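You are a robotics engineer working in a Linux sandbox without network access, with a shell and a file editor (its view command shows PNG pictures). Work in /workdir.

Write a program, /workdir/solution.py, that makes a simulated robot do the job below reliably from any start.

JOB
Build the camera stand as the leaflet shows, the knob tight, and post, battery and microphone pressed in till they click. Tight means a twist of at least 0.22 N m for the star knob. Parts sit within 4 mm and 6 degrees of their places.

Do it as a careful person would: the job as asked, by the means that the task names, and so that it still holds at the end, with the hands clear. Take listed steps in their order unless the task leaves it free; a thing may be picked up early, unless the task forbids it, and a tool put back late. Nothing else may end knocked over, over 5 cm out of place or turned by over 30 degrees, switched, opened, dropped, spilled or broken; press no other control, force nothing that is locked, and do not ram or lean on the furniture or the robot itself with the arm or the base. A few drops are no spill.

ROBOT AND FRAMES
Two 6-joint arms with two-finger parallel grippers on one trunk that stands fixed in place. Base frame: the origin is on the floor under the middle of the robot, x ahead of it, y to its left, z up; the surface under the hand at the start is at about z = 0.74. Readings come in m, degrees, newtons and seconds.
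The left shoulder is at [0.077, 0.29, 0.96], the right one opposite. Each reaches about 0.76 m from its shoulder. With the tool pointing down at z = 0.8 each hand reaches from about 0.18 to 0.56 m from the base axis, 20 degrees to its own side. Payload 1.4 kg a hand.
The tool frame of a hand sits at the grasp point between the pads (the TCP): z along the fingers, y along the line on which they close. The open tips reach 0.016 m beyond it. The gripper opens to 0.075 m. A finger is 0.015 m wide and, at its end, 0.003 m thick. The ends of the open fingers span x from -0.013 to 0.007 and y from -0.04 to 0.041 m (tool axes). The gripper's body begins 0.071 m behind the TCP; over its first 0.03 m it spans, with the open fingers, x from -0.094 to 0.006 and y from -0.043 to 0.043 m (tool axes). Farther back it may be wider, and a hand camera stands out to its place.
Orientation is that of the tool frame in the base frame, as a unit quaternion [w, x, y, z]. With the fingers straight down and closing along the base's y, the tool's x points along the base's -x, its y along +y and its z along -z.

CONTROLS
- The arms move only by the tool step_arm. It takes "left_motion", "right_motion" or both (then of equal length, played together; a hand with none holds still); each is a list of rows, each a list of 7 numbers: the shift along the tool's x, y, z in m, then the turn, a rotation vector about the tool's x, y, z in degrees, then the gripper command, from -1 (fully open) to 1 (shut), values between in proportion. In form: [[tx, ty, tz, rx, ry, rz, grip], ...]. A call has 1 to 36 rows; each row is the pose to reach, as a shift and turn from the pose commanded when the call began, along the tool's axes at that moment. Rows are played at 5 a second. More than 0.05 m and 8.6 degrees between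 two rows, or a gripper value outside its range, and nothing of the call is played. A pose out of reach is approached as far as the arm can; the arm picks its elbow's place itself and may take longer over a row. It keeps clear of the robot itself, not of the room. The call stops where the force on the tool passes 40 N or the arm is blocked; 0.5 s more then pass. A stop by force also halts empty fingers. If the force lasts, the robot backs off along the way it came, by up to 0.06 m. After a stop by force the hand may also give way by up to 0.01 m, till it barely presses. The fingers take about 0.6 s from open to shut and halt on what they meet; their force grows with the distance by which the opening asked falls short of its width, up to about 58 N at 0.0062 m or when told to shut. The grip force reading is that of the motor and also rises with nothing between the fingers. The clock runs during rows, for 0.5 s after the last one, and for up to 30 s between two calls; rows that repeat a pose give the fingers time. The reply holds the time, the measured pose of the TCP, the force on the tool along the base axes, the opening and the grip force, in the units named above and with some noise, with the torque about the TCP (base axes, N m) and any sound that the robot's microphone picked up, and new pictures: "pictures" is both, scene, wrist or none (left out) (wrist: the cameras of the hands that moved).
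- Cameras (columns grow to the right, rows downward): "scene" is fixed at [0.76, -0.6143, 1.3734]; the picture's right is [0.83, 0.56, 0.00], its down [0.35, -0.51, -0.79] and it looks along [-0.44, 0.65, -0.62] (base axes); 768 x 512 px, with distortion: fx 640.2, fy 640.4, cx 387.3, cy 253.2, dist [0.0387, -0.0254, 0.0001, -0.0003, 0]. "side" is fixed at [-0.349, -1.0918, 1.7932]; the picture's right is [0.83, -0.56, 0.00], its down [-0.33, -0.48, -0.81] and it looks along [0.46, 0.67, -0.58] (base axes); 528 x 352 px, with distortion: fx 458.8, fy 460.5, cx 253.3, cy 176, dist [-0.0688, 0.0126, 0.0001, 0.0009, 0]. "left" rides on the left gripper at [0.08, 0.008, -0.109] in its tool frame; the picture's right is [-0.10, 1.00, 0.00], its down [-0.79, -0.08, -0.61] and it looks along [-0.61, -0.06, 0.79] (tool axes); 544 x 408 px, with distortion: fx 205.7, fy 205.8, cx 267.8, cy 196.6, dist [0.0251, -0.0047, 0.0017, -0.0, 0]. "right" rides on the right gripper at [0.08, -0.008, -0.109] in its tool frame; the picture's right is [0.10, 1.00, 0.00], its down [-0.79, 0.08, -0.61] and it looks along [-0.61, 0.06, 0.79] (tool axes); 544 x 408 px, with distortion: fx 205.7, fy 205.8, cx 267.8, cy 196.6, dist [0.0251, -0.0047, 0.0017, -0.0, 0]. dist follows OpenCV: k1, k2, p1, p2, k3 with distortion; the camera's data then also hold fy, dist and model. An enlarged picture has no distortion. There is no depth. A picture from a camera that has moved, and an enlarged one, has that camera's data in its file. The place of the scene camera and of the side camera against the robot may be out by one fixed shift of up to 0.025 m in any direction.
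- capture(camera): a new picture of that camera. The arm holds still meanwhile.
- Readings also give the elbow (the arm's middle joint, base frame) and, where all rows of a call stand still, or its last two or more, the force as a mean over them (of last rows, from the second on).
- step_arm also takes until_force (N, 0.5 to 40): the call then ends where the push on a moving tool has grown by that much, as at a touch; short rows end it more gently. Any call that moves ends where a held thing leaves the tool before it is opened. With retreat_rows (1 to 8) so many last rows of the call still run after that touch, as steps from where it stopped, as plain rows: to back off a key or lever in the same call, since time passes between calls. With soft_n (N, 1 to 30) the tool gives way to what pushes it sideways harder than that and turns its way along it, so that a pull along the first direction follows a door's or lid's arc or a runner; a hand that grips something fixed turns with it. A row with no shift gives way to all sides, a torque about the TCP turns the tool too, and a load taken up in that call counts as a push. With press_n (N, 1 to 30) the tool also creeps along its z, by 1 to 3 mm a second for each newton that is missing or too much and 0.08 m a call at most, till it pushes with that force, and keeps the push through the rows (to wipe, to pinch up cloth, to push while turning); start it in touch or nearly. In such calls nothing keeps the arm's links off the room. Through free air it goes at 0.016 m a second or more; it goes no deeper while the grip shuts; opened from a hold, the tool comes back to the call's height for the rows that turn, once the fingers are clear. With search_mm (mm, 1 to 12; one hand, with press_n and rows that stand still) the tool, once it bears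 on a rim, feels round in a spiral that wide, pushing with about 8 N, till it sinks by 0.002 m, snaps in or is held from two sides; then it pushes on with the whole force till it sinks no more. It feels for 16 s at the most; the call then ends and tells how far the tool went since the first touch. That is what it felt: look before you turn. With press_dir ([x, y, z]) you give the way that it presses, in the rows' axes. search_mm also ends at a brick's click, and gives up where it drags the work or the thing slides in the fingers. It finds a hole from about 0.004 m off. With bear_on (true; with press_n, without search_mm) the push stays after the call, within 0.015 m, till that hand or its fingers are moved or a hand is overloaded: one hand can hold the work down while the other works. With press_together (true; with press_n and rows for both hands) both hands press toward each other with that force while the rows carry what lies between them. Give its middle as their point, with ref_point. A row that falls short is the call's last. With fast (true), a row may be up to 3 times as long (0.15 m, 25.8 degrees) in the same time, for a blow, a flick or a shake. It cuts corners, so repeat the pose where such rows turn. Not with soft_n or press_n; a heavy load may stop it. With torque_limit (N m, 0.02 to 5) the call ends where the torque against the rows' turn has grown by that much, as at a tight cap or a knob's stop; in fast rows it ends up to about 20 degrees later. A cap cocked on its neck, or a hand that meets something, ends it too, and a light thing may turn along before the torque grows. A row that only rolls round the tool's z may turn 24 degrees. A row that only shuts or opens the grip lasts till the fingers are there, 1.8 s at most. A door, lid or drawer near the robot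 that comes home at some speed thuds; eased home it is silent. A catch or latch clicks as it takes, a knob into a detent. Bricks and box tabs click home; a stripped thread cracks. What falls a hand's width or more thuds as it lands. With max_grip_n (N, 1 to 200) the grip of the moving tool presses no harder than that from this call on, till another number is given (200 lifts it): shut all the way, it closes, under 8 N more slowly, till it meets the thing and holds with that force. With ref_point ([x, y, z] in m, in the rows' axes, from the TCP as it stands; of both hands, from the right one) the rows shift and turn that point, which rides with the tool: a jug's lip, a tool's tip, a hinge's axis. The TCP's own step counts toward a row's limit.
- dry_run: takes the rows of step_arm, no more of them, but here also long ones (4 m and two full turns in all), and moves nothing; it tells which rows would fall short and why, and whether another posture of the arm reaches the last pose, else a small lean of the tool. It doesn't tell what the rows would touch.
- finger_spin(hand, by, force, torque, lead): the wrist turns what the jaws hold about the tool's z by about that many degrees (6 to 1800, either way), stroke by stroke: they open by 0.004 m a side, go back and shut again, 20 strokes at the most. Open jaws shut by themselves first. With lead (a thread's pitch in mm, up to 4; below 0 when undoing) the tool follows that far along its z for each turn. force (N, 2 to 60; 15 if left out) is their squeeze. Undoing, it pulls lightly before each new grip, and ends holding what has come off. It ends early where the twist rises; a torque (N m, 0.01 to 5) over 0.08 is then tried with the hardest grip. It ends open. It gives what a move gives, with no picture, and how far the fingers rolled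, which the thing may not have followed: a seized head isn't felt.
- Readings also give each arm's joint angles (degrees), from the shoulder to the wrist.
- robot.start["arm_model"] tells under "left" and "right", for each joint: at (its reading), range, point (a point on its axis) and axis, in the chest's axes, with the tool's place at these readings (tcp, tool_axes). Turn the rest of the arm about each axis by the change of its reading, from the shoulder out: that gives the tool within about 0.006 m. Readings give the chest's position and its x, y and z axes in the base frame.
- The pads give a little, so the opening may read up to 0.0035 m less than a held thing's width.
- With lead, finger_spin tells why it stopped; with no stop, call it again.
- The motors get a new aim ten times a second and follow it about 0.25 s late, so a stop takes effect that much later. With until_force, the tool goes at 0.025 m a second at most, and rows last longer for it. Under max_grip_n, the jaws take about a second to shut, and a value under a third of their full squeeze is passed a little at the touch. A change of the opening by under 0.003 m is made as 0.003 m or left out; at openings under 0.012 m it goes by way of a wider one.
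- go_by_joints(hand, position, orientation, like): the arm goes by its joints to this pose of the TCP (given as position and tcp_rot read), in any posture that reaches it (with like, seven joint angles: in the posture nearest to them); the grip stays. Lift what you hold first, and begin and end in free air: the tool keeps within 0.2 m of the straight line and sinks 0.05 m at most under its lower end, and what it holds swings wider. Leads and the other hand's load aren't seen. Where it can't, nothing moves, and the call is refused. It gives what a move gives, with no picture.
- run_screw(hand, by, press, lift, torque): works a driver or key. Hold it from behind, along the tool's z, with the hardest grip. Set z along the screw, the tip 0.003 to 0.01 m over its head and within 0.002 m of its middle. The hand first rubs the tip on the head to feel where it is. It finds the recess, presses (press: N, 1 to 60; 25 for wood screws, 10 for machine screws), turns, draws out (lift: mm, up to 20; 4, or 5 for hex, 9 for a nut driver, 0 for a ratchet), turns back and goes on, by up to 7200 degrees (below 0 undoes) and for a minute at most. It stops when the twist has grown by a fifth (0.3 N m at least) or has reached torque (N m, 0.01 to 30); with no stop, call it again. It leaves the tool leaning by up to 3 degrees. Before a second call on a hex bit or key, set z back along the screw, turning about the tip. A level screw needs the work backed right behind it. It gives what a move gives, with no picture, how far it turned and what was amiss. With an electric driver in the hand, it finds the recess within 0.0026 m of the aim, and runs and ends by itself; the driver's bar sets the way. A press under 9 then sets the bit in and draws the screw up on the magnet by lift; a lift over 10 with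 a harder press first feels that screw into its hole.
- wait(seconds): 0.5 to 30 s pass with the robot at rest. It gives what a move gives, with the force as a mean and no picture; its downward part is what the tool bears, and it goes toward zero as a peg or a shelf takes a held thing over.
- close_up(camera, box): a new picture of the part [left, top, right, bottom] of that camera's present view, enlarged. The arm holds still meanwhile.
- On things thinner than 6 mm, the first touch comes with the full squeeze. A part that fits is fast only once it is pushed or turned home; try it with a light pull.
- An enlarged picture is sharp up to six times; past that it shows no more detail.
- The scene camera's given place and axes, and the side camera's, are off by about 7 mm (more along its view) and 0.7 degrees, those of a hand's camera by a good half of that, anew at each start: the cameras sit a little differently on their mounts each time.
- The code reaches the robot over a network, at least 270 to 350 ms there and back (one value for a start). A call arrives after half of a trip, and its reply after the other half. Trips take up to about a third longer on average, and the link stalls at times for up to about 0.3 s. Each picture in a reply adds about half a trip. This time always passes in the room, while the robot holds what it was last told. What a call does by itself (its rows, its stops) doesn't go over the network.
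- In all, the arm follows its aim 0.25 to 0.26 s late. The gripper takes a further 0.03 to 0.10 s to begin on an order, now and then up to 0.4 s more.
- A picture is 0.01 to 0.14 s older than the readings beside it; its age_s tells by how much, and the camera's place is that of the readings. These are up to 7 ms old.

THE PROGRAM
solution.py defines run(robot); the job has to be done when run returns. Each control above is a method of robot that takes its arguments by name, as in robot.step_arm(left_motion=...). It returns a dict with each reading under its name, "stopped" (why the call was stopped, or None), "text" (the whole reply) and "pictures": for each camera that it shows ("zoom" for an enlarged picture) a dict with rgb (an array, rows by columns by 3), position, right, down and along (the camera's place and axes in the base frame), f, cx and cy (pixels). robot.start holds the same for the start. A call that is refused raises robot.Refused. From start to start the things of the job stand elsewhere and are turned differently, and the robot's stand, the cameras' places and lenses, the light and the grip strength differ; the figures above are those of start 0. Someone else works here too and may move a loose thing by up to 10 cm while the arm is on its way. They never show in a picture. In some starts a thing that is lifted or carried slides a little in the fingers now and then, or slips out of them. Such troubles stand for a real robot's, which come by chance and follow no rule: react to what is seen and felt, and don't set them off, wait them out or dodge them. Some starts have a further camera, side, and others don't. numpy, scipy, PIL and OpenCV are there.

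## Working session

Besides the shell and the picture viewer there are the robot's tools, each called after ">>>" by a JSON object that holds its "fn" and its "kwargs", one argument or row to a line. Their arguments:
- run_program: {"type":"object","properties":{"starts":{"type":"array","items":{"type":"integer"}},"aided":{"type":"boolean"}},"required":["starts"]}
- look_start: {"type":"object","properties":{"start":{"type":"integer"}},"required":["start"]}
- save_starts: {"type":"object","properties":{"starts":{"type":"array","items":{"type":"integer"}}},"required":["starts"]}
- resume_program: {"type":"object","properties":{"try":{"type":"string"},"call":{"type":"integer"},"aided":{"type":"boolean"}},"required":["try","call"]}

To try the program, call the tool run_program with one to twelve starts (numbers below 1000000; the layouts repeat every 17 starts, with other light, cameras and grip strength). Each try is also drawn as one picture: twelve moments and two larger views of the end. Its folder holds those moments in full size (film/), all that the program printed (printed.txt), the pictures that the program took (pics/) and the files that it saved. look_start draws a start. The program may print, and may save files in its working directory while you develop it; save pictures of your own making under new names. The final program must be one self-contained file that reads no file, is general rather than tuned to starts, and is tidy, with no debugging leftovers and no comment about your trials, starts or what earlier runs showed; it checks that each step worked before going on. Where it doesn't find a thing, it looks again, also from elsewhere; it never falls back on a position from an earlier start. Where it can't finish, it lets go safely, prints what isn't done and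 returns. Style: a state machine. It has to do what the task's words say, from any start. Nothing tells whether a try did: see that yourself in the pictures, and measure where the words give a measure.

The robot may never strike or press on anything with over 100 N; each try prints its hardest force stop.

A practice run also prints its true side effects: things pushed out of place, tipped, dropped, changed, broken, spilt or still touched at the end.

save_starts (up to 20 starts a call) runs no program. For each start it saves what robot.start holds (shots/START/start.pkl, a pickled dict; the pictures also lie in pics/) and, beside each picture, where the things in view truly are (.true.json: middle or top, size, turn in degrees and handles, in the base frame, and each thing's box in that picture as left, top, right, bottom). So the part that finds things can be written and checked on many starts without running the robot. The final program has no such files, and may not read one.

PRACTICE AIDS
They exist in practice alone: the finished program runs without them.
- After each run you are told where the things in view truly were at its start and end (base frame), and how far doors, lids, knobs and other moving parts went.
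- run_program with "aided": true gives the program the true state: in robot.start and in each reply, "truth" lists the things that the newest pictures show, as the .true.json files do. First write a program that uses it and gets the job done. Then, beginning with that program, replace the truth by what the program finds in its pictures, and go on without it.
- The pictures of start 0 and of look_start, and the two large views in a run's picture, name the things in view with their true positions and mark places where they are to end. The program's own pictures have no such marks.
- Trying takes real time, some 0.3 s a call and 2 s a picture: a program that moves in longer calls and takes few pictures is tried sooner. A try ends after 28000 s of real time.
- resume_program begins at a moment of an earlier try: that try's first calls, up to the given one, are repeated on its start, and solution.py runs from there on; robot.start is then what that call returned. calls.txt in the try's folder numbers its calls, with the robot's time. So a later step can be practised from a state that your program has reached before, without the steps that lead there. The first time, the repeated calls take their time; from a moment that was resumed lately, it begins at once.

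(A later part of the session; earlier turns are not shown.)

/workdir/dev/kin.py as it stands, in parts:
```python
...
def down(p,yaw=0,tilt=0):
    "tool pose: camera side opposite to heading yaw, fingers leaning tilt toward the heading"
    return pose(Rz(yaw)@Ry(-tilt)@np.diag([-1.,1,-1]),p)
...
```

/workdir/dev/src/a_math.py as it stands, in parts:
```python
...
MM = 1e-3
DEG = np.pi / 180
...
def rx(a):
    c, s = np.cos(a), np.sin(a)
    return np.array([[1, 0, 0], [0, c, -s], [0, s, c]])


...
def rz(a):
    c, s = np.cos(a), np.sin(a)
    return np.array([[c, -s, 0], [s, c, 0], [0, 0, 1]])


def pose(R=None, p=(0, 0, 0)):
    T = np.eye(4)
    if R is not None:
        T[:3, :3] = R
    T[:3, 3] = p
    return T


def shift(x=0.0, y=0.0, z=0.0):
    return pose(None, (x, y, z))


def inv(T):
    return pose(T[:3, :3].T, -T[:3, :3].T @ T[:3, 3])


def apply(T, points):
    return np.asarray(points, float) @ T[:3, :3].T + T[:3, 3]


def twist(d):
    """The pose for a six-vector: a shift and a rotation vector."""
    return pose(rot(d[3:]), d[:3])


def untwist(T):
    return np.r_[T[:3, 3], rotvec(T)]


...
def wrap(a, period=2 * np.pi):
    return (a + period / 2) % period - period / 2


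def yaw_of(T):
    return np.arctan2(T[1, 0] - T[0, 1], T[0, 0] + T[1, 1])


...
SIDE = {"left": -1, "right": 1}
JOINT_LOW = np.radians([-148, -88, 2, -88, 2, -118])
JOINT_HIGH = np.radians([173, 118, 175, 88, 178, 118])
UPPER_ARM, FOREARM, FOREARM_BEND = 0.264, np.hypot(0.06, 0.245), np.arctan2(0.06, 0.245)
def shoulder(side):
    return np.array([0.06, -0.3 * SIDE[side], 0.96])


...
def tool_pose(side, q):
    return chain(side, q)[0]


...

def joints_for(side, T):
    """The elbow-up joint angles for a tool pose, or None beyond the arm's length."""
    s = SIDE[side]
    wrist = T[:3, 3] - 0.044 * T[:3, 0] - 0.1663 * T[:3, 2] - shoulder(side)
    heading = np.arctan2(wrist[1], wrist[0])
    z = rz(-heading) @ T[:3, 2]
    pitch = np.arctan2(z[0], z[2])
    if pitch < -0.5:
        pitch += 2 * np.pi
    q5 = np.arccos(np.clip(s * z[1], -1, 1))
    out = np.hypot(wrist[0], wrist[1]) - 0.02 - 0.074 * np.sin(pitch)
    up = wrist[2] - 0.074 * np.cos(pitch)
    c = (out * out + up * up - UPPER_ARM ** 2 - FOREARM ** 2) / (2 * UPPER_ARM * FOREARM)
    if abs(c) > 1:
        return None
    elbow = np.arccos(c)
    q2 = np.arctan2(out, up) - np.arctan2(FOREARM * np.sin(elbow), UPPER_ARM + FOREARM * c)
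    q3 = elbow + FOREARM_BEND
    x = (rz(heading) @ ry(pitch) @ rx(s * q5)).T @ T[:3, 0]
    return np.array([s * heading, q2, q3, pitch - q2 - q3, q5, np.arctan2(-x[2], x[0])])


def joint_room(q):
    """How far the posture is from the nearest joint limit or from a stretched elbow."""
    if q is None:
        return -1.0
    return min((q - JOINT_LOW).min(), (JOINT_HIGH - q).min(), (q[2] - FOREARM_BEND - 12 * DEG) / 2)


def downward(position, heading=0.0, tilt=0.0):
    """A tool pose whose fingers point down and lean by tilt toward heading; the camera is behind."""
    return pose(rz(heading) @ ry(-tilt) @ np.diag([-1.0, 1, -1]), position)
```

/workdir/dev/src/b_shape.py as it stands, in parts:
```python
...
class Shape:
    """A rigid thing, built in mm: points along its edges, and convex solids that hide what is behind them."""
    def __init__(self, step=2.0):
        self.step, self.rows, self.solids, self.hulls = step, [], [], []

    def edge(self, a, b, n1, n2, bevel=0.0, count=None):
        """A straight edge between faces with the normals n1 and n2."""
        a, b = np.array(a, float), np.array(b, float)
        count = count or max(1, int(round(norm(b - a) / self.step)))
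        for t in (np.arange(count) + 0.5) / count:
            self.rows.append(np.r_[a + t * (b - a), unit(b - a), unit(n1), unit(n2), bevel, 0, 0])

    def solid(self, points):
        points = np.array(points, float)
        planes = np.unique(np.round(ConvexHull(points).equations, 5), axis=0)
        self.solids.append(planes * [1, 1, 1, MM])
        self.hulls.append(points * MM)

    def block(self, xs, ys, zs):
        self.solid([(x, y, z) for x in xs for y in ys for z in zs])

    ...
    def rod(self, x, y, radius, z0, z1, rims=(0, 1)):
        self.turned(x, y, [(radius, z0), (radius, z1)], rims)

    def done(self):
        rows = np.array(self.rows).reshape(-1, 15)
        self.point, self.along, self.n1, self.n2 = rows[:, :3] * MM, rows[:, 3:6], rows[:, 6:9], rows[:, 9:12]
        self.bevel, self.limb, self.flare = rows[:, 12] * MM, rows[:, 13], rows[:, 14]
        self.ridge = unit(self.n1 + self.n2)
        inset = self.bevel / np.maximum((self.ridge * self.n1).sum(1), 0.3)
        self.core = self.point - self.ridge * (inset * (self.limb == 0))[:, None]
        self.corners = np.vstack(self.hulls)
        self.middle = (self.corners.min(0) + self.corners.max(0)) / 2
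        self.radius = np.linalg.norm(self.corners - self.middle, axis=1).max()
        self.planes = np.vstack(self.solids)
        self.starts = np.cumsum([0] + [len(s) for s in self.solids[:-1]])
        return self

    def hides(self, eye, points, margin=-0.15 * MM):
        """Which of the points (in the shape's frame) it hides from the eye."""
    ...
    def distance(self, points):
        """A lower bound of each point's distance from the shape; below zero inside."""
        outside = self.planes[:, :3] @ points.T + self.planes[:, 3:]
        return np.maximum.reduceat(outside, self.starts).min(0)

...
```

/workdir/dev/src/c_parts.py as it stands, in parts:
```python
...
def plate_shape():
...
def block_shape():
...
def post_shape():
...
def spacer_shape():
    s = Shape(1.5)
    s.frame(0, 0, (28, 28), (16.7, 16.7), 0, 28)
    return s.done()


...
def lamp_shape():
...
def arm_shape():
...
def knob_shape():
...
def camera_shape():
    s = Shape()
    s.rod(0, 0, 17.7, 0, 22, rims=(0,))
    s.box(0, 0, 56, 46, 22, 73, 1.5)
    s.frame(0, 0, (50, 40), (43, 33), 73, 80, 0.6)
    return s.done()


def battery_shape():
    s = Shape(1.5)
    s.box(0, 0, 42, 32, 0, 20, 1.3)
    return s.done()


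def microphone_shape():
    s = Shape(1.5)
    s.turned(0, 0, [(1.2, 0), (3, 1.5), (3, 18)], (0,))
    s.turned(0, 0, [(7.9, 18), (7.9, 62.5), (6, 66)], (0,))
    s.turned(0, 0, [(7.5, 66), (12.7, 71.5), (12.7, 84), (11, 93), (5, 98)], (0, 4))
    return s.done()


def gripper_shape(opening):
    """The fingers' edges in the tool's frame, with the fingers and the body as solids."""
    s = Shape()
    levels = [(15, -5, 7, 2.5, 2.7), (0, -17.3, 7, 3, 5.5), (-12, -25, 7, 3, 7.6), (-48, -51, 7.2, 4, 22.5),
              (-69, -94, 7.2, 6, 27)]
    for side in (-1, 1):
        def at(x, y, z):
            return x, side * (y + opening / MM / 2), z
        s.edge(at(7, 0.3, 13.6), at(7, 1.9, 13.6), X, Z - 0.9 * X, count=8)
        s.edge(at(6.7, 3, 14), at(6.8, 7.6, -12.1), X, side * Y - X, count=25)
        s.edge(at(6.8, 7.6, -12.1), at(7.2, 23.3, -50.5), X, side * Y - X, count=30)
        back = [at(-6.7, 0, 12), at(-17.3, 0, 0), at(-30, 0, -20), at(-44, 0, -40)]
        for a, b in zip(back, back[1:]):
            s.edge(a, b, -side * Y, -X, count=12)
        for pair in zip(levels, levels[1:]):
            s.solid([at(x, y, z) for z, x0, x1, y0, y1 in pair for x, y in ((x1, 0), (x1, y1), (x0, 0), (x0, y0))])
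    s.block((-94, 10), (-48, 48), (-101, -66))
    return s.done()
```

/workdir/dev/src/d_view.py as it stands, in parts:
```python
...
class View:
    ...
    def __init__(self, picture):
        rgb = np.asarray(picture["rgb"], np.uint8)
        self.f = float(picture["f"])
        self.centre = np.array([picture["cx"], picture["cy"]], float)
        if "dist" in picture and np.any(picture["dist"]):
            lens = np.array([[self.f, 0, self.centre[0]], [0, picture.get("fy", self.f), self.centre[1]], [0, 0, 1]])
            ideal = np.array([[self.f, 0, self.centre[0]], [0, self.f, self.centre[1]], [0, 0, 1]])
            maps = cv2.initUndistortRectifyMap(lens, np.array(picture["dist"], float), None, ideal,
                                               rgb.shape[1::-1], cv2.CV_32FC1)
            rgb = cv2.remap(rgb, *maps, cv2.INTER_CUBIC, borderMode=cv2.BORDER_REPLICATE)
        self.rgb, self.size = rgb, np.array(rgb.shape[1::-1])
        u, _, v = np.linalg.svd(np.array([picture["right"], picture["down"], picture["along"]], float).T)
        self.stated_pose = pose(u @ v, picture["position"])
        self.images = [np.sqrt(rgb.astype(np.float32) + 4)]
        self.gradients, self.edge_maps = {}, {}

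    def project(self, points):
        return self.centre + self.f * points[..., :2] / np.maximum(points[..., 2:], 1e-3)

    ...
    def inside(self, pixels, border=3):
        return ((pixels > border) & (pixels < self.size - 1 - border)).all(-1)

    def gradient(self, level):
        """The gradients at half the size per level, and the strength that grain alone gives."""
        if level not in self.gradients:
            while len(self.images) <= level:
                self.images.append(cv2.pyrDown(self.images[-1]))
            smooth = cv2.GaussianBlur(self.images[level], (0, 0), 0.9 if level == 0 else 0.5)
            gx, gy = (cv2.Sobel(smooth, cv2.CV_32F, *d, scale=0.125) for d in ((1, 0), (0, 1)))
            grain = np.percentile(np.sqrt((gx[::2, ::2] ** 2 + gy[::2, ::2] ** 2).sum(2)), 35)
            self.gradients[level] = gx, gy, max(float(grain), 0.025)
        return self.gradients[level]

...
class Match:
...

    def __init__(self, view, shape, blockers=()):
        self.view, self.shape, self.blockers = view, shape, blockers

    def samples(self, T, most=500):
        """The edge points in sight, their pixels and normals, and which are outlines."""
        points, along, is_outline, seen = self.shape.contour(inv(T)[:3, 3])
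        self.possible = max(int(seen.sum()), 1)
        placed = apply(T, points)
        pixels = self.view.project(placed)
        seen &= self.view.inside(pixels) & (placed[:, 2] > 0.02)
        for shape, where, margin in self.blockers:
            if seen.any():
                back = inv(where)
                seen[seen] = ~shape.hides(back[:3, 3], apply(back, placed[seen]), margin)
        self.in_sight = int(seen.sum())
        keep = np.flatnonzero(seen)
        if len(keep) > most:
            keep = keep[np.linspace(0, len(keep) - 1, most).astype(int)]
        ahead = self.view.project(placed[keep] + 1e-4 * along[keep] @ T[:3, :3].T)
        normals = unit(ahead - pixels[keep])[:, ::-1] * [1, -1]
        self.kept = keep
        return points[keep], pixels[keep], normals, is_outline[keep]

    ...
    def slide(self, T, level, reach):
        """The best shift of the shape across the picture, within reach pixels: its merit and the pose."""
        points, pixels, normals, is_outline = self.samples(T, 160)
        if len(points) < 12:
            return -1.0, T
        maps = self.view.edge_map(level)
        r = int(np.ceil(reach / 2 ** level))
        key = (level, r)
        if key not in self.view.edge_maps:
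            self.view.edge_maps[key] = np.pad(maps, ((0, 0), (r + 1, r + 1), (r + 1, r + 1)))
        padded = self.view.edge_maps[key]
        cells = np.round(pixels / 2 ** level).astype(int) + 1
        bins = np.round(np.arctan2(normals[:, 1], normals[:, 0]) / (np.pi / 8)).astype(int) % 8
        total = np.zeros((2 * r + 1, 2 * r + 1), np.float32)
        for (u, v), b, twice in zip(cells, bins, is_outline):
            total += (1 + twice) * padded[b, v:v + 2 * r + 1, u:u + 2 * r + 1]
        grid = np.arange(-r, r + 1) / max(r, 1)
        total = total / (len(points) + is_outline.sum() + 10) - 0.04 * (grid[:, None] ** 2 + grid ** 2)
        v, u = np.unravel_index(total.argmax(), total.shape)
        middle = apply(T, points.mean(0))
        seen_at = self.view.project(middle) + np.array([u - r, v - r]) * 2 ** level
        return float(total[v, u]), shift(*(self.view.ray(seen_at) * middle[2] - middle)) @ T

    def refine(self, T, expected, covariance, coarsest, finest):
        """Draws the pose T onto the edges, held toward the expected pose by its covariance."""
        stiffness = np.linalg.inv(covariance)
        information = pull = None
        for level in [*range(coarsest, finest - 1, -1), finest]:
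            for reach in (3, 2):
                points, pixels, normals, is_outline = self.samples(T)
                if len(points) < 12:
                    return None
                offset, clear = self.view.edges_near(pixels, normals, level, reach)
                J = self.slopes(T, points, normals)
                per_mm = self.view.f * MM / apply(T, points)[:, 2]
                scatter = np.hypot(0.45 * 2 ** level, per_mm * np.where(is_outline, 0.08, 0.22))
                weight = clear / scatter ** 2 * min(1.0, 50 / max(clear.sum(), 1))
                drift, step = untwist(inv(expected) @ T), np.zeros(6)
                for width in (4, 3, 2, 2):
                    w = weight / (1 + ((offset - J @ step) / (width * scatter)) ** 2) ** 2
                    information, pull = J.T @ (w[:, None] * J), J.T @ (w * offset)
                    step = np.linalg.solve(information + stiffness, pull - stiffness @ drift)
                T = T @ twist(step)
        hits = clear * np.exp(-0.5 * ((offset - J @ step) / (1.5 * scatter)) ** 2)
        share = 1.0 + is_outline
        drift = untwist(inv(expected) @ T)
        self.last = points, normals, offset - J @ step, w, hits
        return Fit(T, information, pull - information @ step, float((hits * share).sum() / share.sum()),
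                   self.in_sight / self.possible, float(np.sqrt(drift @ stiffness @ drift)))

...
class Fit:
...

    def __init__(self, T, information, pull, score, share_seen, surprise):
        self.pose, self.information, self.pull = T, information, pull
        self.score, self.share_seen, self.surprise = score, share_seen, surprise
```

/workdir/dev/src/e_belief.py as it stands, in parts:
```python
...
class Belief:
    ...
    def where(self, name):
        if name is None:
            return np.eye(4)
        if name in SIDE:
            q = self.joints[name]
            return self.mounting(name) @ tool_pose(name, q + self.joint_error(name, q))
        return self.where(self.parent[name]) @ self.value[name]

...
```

```bash
cd /workdir/dev; export OMP_NUM_THREADS=1 OPENBLAS_NUM_THREADS=1; python3 - <<'E'
s=open('src/a_math.py').read()
a=s.index("def joints_for");b=s.index("def downward")
s=s[:a]+'''def joints_for(side, T):
    """The elbow-up joint angles for a tool pose, or a stack of them; NaN beyond the arm's length."""
    s = SIDE[side]
    x, z = T[..., :3, 0], T[..., :3, 2]
    wrist = T[..., :3, 3] - 0.044 * x - 0.1663 * z - shoulder(side)
    heading = np.arctan2(wrist[..., 1], wrist[..., 0])
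    cos, sin = np.cos(heading), np.sin(heading)
    pitch = wrap(np.arctan2(cos * z[..., 0] + sin * z[..., 1], z[..., 2]) - 2.6) + 2.6
    q5 = np.arccos(np.clip(s * (cos * z[..., 1] - sin * z[..., 0]), -1, 1))
    out = np.hypot(wrist[..., 0], wrist[..., 1]) - 0.02 - 0.074 * np.sin(pitch)
    up = wrist[..., 2] - 0.074 * np.cos(pitch)
    c = (out * out + up * up - UPPER_ARM ** 2 - FOREARM ** 2) / (2 * UPPER_ARM * FOREARM)
    elbow = np.arccos(np.where(np.abs(c) <= 1, c, np.nan))
    q2 = np.arctan2(out, up) - np.arctan2(FOREARM * np.sin(elbow), UPPER_ARM + FOREARM * c)
    q3 = elbow + FOREARM_BEND
    ahead, across = cos * x[..., 0] + sin * x[..., 1], cos * x[..., 1] - sin * x[..., 0]
    level, upward = ahead * np.cos(pitch) - x[..., 2] * np.sin(pitch), ahead * np.sin(pitch) + x[..., 2] * np.cos(pitch)
    q6 = np.arctan2(s * np.sin(q5) * across - np.cos(q5) * upward, level)
    return np.stack([s * heading, q2, q3, pitch - q2 - q3, q5, q6], -1)


def joint_room(q):
    """How far a posture is from the nearest joint limit or from a stretched elbow; below 0 if out of reach."""
    room = np.minimum(np.minimum(q - JOINT_LOW, JOINT_HIGH - q).min(-1), (q[..., 2] - FOREARM_BEND - 12 * DEG) / 2)
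    return np.nan_to_num(room, nan=-1.0)


'''+s[b:]
s=s.replace('''def yaw_of(T):''','''def angle_of(T):
    return np.arccos(np.clip((np.trace(T[:3, :3]) - 1) / 2, -1, 1))


def blend(A, B, share):
    """The pose that lies this share of the way from A to B."""
    return A @ twist(share * untwist(inv(A) @ B))


def yaw_of(T):''')
open('src/a_math.py','w').write(s)

s=open('src/b_shape.py').read()
s=s.replace("self.step, self.rows, self.solids, self.hulls = step, [], [], []","self.step, self.rows, self.solids, self.hulls, self.volumes = step, [], [], [], []")
s=s.replace('''        planes = np.unique(np.round(ConvexHull(points).equations, 5), axis=0)
        self.solids.append(planes * [1, 1, 1, MM])
''','''        hull = ConvexHull(points)
        self.solids.append(np.unique(np.round(hull.equations, 5), axis=0) * [1, 1, 1, MM])
        self.volumes.append(hull.volume)
''')
s=s.replace('''        self.planes = np.vstack(self.solids)
''','''        self.centre = np.average([h.mean(0) for h in self.hulls], axis=0, weights=self.volumes)
        self.inner = np.vstack([h.mean(0) + np.array([[0.5], [0.7]])[np.arange(len(h)) % 2] * (h - h.mean(0))
                                for h in self.hulls])
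        self.planes = np.vstack(self.solids)
''')
open('src/b_shape.py','w').write(s)

s=open('src/c_parts.py').read()
a=s.index("def gripper_shape")
s=s[:a]+'''class Part:
    """A thing of the kit. Lengths are given in mm and kept in m.

    tint: red over green and blue over green, then the least and most brightness, as logarithms against the table.
    turns, flips: its shape looks the same after 1/turns of a turn about z, and (flips) upside down.
    grips: (place, line of closing, width, drawback); a drawback of 3 or more serves only to fetch the part.
    host, seat: what it is mounted on, and where. It meets its close fit `tight` above the seat, and is free
    of the host `clear` above it. mark: (middle, half width, half height) of a face with print or a display.
    """

    def __init__(self, shape, tint, mass=0.0, turns=1, flips=False, grips=(), host=None, seat=(0, 0, 0),
                 tight=0.0, clear=0.0, clicks=False, mark=None):
        self.shape, self.tint, self.mass, self.host, self.clicks = shape, tint, mass, host, clicks
        self.seat, self.tight, self.clear = shift(*np.array(seat) * MM), tight * MM, clear * MM
        self.mark = None if mark is None else np.array(mark, float) * MM
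        self.turns = [pose(rz(2 * np.pi * k / turns)) for k in range(turns)]
        self.flip = shift(*shape.middle) @ pose(rx(np.pi)) @ shift(*-shape.middle)
        self.likenesses = self.turns + [self.flip @ S for S in self.turns] * flips
        self.grips = [(np.array(at) * MM, np.array(line, float), width * MM, cost) for at, line, width, cost in grips]
        self.rests = self.stable_poses()
        self.skin = self.surface_points()

    def stable_poses(self):
        """The ways in which it can rest on a table, upright first: its middle of mass over the origin."""
        corners, rests = self.shape.corners - self.shape.centre, []
        for plane in sorted(np.unique(np.round(ConvexHull(corners).equations, 5), axis=0), key=lambda p: p[2]):
            R = Rotation.align_vectors([-Z], [plane[:3]])[0].as_matrix() if plane[2] > -0.9999 else np.eye(3)
            placed = corners @ R.T
            foot = placed[placed[:, 2] < placed[:, 2].min() + 0.3 * MM, :2]
            steady = -ConvexHull(foot, qhull_options="QJ").equations[:, 2].max() > -0.15 * plane[3]
            if steady and all(T[2, :3] @ S[:3, :3] @ R[2] < 0.93 for T in rests for S in self.likenesses):
                rests.append(pose(R, -R @ self.shape.centre - plane[3] * Z))
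        return rests

    def surface_points(self):
        """Points on its edges and through its body, some 7 mm apart."""
        low, high = self.shape.corners.min(0), self.shape.corners.max(0)
        grid = np.stack(np.meshgrid(*[np.arange(a + 3 * MM, b, 9 * MM) for a, b in zip(low, high)]), -1).reshape(-1, 3)
        points = np.vstack([self.shape.corners, self.shape.point, grid[self.shape.distance(grid) < 0]])
        return points[np.unique(np.floor(points / (7 * MM)), axis=0, return_index=True)[1]]


BAR_GRIPS = [((0, 0, 11), Y, 30, 0), ((29, 0, 6), Y, 16, 0.4), ((50, 0, 6), Y, 16, 1.0), ((0, 0, 17), X, 30, 1.0)]
RING_GRIPS = [(110 * X + 36 * rz(a)[:, 0] + 6 * Z, rz(a)[:, 0], 18, 3) for a in np.radians(range(-135, 136, 45))]
TRAY_GRIPS = [((110, 0, 10), Y, 56, 3), ((110, 0, 15), X, 66, 4)]
PARTS = {
    "plate": Part(plate_shape(), (-0.04, 0.06, -3.0, -0.45)),
    "block": Part(block_shape(), (0.19, -0.27, -1.4, 0.3)),
    "post": Part(post_shape(), (-0.02, 0.03, -1.2, 0.4), 0.12, turns=4, host="plate", seat=(-75, 0, 12),
                 tight=28, clear=28, clicks=True,
                 grips=[((0, 0, 125), Y, 16, 0), ((0, 0, 150), Y, 16, 0.3), ((0, 0, 80), Y, 24, 0.2)]),
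    "lamp": Part(lamp_shape(), (-0.01, 0.02, -0.4, 1.0), 0.06, host="post", seat=(0, 0, 100), tight=66, clear=80,
                 grips=BAR_GRIPS + RING_GRIPS),
    "spacer": Part(spacer_shape(), (0.17, -0.85, -1.8, 0.3), 0.02, turns=4, flips=True, host="post",
                   seat=(0, 0, 120), tight=46, clear=60, grips=[((0, 0, 14), Y, 28, 0)]),
    "arm": Part(arm_shape(), (-0.25, 0.35, -2.5, -0.3), 0.05, host="post", seat=(0, 0, 148), tight=18, clear=32,
                grips=BAR_GRIPS + TRAY_GRIPS),
    "knob": Part(knob_shape(), (0.82, -0.04, -2.0, 0.0), 0.02, turns=6, host="post", seat=(0, 0, 168),
                 tight=12, clear=12, grips=[((0, 0, 20), Y, 33, 0)]),
    "camera": Part(camera_shape(), (-0.03, 0.07, -2.2, 0.1), 0.12, turns=2, host="arm", seat=(110.5, 0, -19),
                   tight=15, clear=37, grips=[((0, 0, 55), Y, 46, 0), ((0, 0, 55), X, 56, 0.1)],
                   mark=((0, -23, 47.5), (23, 0, 0), (0, 0, 21))),
    "battery": Part(battery_shape(), (-0.38, -0.16, -1.9, 0.0), 0.05, turns=2, flips=True, host="camera",
                    seat=(0, 0, 73), tight=7, clear=7, clicks=True,
                    grips=[((0, 0, 12), Y, 32, 0), ((0, 0, 12), X, 42, 0.1)],
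                    mark=((0, 0, 20), (17, 0, 0), (0, 12, 0))),
    "microphone": Part(microphone_shape(), (-0.02, 0.04, -3.0, -0.45), 0.03, turns=24, host="plate",
                       seat=(78, 50, 13.5), tight=18, clear=18, clicks=True,
                       grips=[((0, 0, 42), Y, 16, 0), ((0, 0, 52), Y, 16, 0.2), ((0, 0, 32), Y, 16, 0.3)]),
}
STEPS = ["post", "lamp", "spacer", "arm", "knob", "camera", "battery", "microphone"]
POST_IN_BLOCK = shift(0, 32.5 * MM, 8 * MM)


# ------------------------------------------------------- the robot's own shape

FULL_OPENING = 0.075
FINGER = [(15, -5, 7, 2.5, 2.7), (0, -17.3, 7, 3, 5.5), (-12, -25, 7, 3, 7.6), (-48, -51, 7.2, 4, 22.5),
          (-69, -94, 7.2, 6, 27)]    # z, back and front x, thickness at the back and at the front


def add_finger(s, sign, gap):
    def at(x, y, z):
        return x, sign * (y + gap), z
    s.edge(at(7, 0.3, 13.6), at(7, 1.9, 13.6), X, Z - 0.9 * X, count=8)
    s.edge(at(6.7, 3, 14), at(6.8, 7.6, -12.1), X, sign * Y - X, count=25)
    s.edge(at(6.8, 7.6, -12.1), at(7.2, 23.3, -50.5), X, sign * Y - X, count=30)
    back = [at(-6.7, 0, 12), at(-17.3, 0, 0), at(-30, 0, -20), at(-44, 0, -40)]
    for a, b in zip(back, back[1:]):
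        s.edge(a, b, -sign * Y, -X, count=12)
    for pair in zip(FINGER, FINGER[1:]):
        s.solid([at(x, y, z) for z, x0, x1, y0, y1 in pair for x, y in ((x1, 0), (x1, y1), (x0, 0), (x0, y0))])
    return s


def hand_shape():
    s = Shape()
    s.block((-94, 10), (-48, 48), (-101, -66))
    s.rod(-44, 0, 40, -215, -101)
    return s.done()


def rod_shape(radius, length):
    s = Shape()
    s.rod(0, 0, radius, -radius / 2, length + radius / 2)
    return s.done()


def finger_balls():
    """Balls (x, y, z, radius) that fill a shut finger on the +y side."""
    levels, balls = np.array(FINGER[::-1]), []
    for z in (14.5, 10, 5, 0, -6, -13, -21, -30, -40, -51, -62):
        x0, x1, y0, y1 = (np.interp(z, levels[:, 0], levels[:, k]) for k in range(1, 5))
        for t in np.linspace(0, 1, int((x1 - x0) / (5 + y1 / 3)) + 2):
            radius = (y0 + t * (y1 - y0)) / 2
            balls.append((x0 + radius + t * (x1 - x0 - 2 * radius), radius, z, radius))
    return np.array(balls) * MM


OPEN_FINGERS = add_finger(add_finger(Shape(), -1, 37.5), 1, 37.5).done()
FINGERS = {sign: add_finger(Shape(), sign, 0).done() for sign in (-1, 1)}
HAND, LINK, WRIST, STALK = hand_shape(), rod_shape(42, 260), rod_shape(55, 74), rod_shape(18, 110)
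FINGER_BALLS = finger_balls()
HAND_BALLS = np.array([(x, y, -83, 21) for x in (-80, -55, -30, -6) for y in (-34, 0, 34)]
                      + [(x, y, -72, 9) for x in (-89, 3) for y in (-42, -21, 0, 21, 42)]
                      + [(-44, 0, -120, 42), (-44, 0, -165, 60), (88, 0, -117, 27), (55, 0, -125, 14),
                         (30, 0, -133, 14), (5, 0, -140, 14)]) * MM
'''
open('src/c_parts.py','w').write(s)

s=open('src/d_view.py').read()
s=s.replace("        self.gradients, self.edge_maps = {}, {}\n","""        self.gradients, self.edge_maps, self.tint_maps = {}, {}, {}
        self.colours = np.log(cv2.GaussianBlur(rgb.astype(np.float32), (0, 0), 1.0) + 8)
        self.white = None
""")
s=s.replace("    def gradient(self, level):",'''    def at(self, image, pixels):
        u, v = np.clip(np.round(pixels).astype(int), 0, self.size - 1).T
        return image[v, u]

    def tint_map(self, tint):
        """How well each pixel's colour, taken against the table's, agrees with a tint."""
        if tint not in self.tint_maps:
            red, green, blue = np.moveaxis(self.colours - self.white, 2, 0)
            bright = (red + green + blue) / 3
            off = np.hypot(red - green - tint[0], blue - green - tint[1]) / (0.1 + 0.4 * np.hypot(*tint[:2]))
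            within = np.clip(np.minimum(bright - tint[2], tint[3] - bright) / 0.2 + 0.5, 0, 1)
            self.tint_maps[tint] = (within / (1 + off ** 6)).astype(np.float32)
        return self.tint_maps[tint]

    def gradient(self, level):''')
s=s.replace('''    def __init__(self, view, shape, blockers=()):
        self.view, self.shape, self.blockers = view, shape, blockers
''','''    def __init__(self, view, shape, blockers=(), tint=None):
        self.view, self.shape, self.blockers, self.tint = view, shape, blockers, tint

    def unblocked(self, points):
        """Which of the points, given in the camera's frame, are in the picture with no other thing before them."""
        seen = self.view.inside(self.view.project(points)) & (points[:, 2] > 0.02)
        for shape, back, margin in self.blockers:
            if seen.any():
                seen[seen] = ~shape.hides(back[:3, 3], apply(back, points[seen]), margin)
        return seen

    def tint_share(self, T):
        """How much of the shape's picture has the thing's colour."""
        points = apply(T, self.shape.inner)
        pixels = self.view.project(points[self.unblocked(points)])
        return float(self.view.at(self.view.tint_map(self.tint), pixels).mean()) if len(pixels) > 3 else 1.0
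''')
a=s.index("        seen &= self.view.inside(pixels)");b=s.index("        self.in_sight =")
s=s[:a]+"        seen[seen] = self.unblocked(placed[seen])\n"+s[b:]
s=s.replace("min(1.0, 50 / max(clear.sum(), 1))","min(0.4, 16 / max(clear.sum(), 1))")
s=s.replace('''        total = total / (len(points) + is_outline.sum() + 10) - 0.04 * (grid[:, None] ** 2 + grid ** 2)
''','''        total = total / (len(points) + is_outline.sum() + 10) - 0.04 * (grid[:, None] ** 2 + grid ** 2)
        if self.tint:
            key = (level, r, self.tint)
            if key not in self.view.edge_maps:
                self.view.edge_maps[key] = np.pad(self.view.tint_map(self.tint)[::2 ** level, ::2 ** level], r + 1)
            inner = self.view.project(apply(T, self.shape.inner[::len(self.shape.inner) // 24 + 1]))
            cells = np.round(inner[self.view.inside(inner, 2 ** level)] / 2 ** level).astype(int) + 1
            for u, v in cells:
                total += 0.25 / len(cells) * self.view.edge_maps[key][v:v + 2 * r + 1, u:u + 2 * r + 1]
''')
s=s.replace("self.in_sight / self.possible, float(np.sqrt(drift @ stiffness @ drift)))","self.in_sight / self.possible, float(np.sqrt(drift @ stiffness @ drift)), self.in_sight)")
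s=s.replace('''    def __init__(self, T, information, pull, score, share_seen, surprise):
        self.pose, self.information, self.pull = T, information, pull
        self.score, self.share_seen, self.surprise = score, share_seen, surprise''','''    def __init__(self, T, information, pull, score, share_seen, surprise, count):
        self.pose, self.information, self.pull = T, information, pull
        self.score, self.share_seen, self.surprise, self.count = score, share_seen, surprise, count''')
open('src/d_view.py','w').write(s)
E
python3 - <<'E'
import time;t=time.time()
from base import *
print(time.time()-t)
for n,p in PARTS.items(): print(n,len(p.skin),len(p.shape.inner),len(p.shape.planes),p.shape.centre*1e3,[(np.round(T[2,:3],2).tolist(),round(apply(T,p.shape.centre)[2]*1e3,1)) for T in p.rests])
print(len(FINGER_BALLS),len(HAND_BALLS))
r=np.random.default_rng(0)
for h in SIDE:
    Q=r.uniform([-1,-.3,.6,-1,.5,-2],[1,1,2,1.4,2.6,2],(200,6));T=np.array([tool_pose(h,q) for q in Q]);print(np.percentile(abs(joints_for(h,T)-Q).max(1),[50,90]))
E
```

```text
0.5891242027282715
plate 724 60 42 [-4.22  0.93  7.81] [([0.0, 0.0, 1.0], np.float64(7.8)), ([-0.13, 0.15, -0.98], np.float64(28.1))]
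block 370 40 30 [-0.    3.63 15.67] [([0.0, 0.0, 1.0], np.float64(15.7)), ([1.0, 0.0, 0.0], np.float64(26.0)), ([0.0, 1.0, 0.0], np.float64(68.6)), ([-0.0, -1.0, 0.0], np.float64(61.4)), ([-1.0, 0.0, 0.0], np.float64(26.0)), ([-0.0, 0.0, -1.0], np.float64(18.3))]
post 187 46 34 [-0.   0.  69.6] [([0.0, 0.0, 1.0], np.float64(69.6)), ([1.0, 0.0, 0.0], np.float64(12.0))]
lamp 301 136 102 [71.95 -0.    6.8 ] [([0.23, 0.97, 0.0], np.float64(34.6)), ([0.23, -0.97, 0.0], np.float64(34.6)), ([-0.06, 0.0, -1.0], np.float64(9.5))]
spacer 66 32 24 [-0.  0. 14.] [([0.0, 0.0, 1.0], np.float64(14.0)), ([1.0, 0.0, 0.0], np.float64(14.0))]
arm 260 104 78 [57.93  0.    8.1 ] [([0.0, 0.0, 1.0], np.float64(8.1)), ([0.14, 0.99, 0.0], np.float64(25.0)), ([0.14, -0.99, 0.0], np.float64(25.0)), ([-0.02, 0.0, -1.0], np.float64(11.2))]
knob 67 68 48 [ 0.    0.   15.86] [([0.0, 0.0, 1.0], np.float64(15.9)), ([0.0, 0.92, 0.4], np.float64(16.4)), ([-0.0, 0.0, -1.0], np.float64(10.1))]
camera 338 60 42 [-0.   -0.   43.58] [([0.0, 0.0, 1.0], np.float64(43.6)), ([1.0, 0.0, 0.0], np.float64(28.0)), ([0.0, 1.0, 0.0], np.float64(23.0)), ([-0.0, 0.0, -1.0], np.float64(36.4))]
battery 79 8 6 [ 0.  0. 10.] [([0.0, 0.0, 1.0], np.float64(10.0)), ([1.0, 0.0, 0.0], np.float64(21.0)), ([0.0, 1.0, 0.0], np.float64(16.0))]
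microphone 92 110 86 [-0.    0.   67.27] [([0.95, 0.31, 0.09], np.float64(11.7)), ([-0.0, 0.0, -1.0], np.float64(30.7))]
62 28
[0. 0.]
[0. 0.]
```

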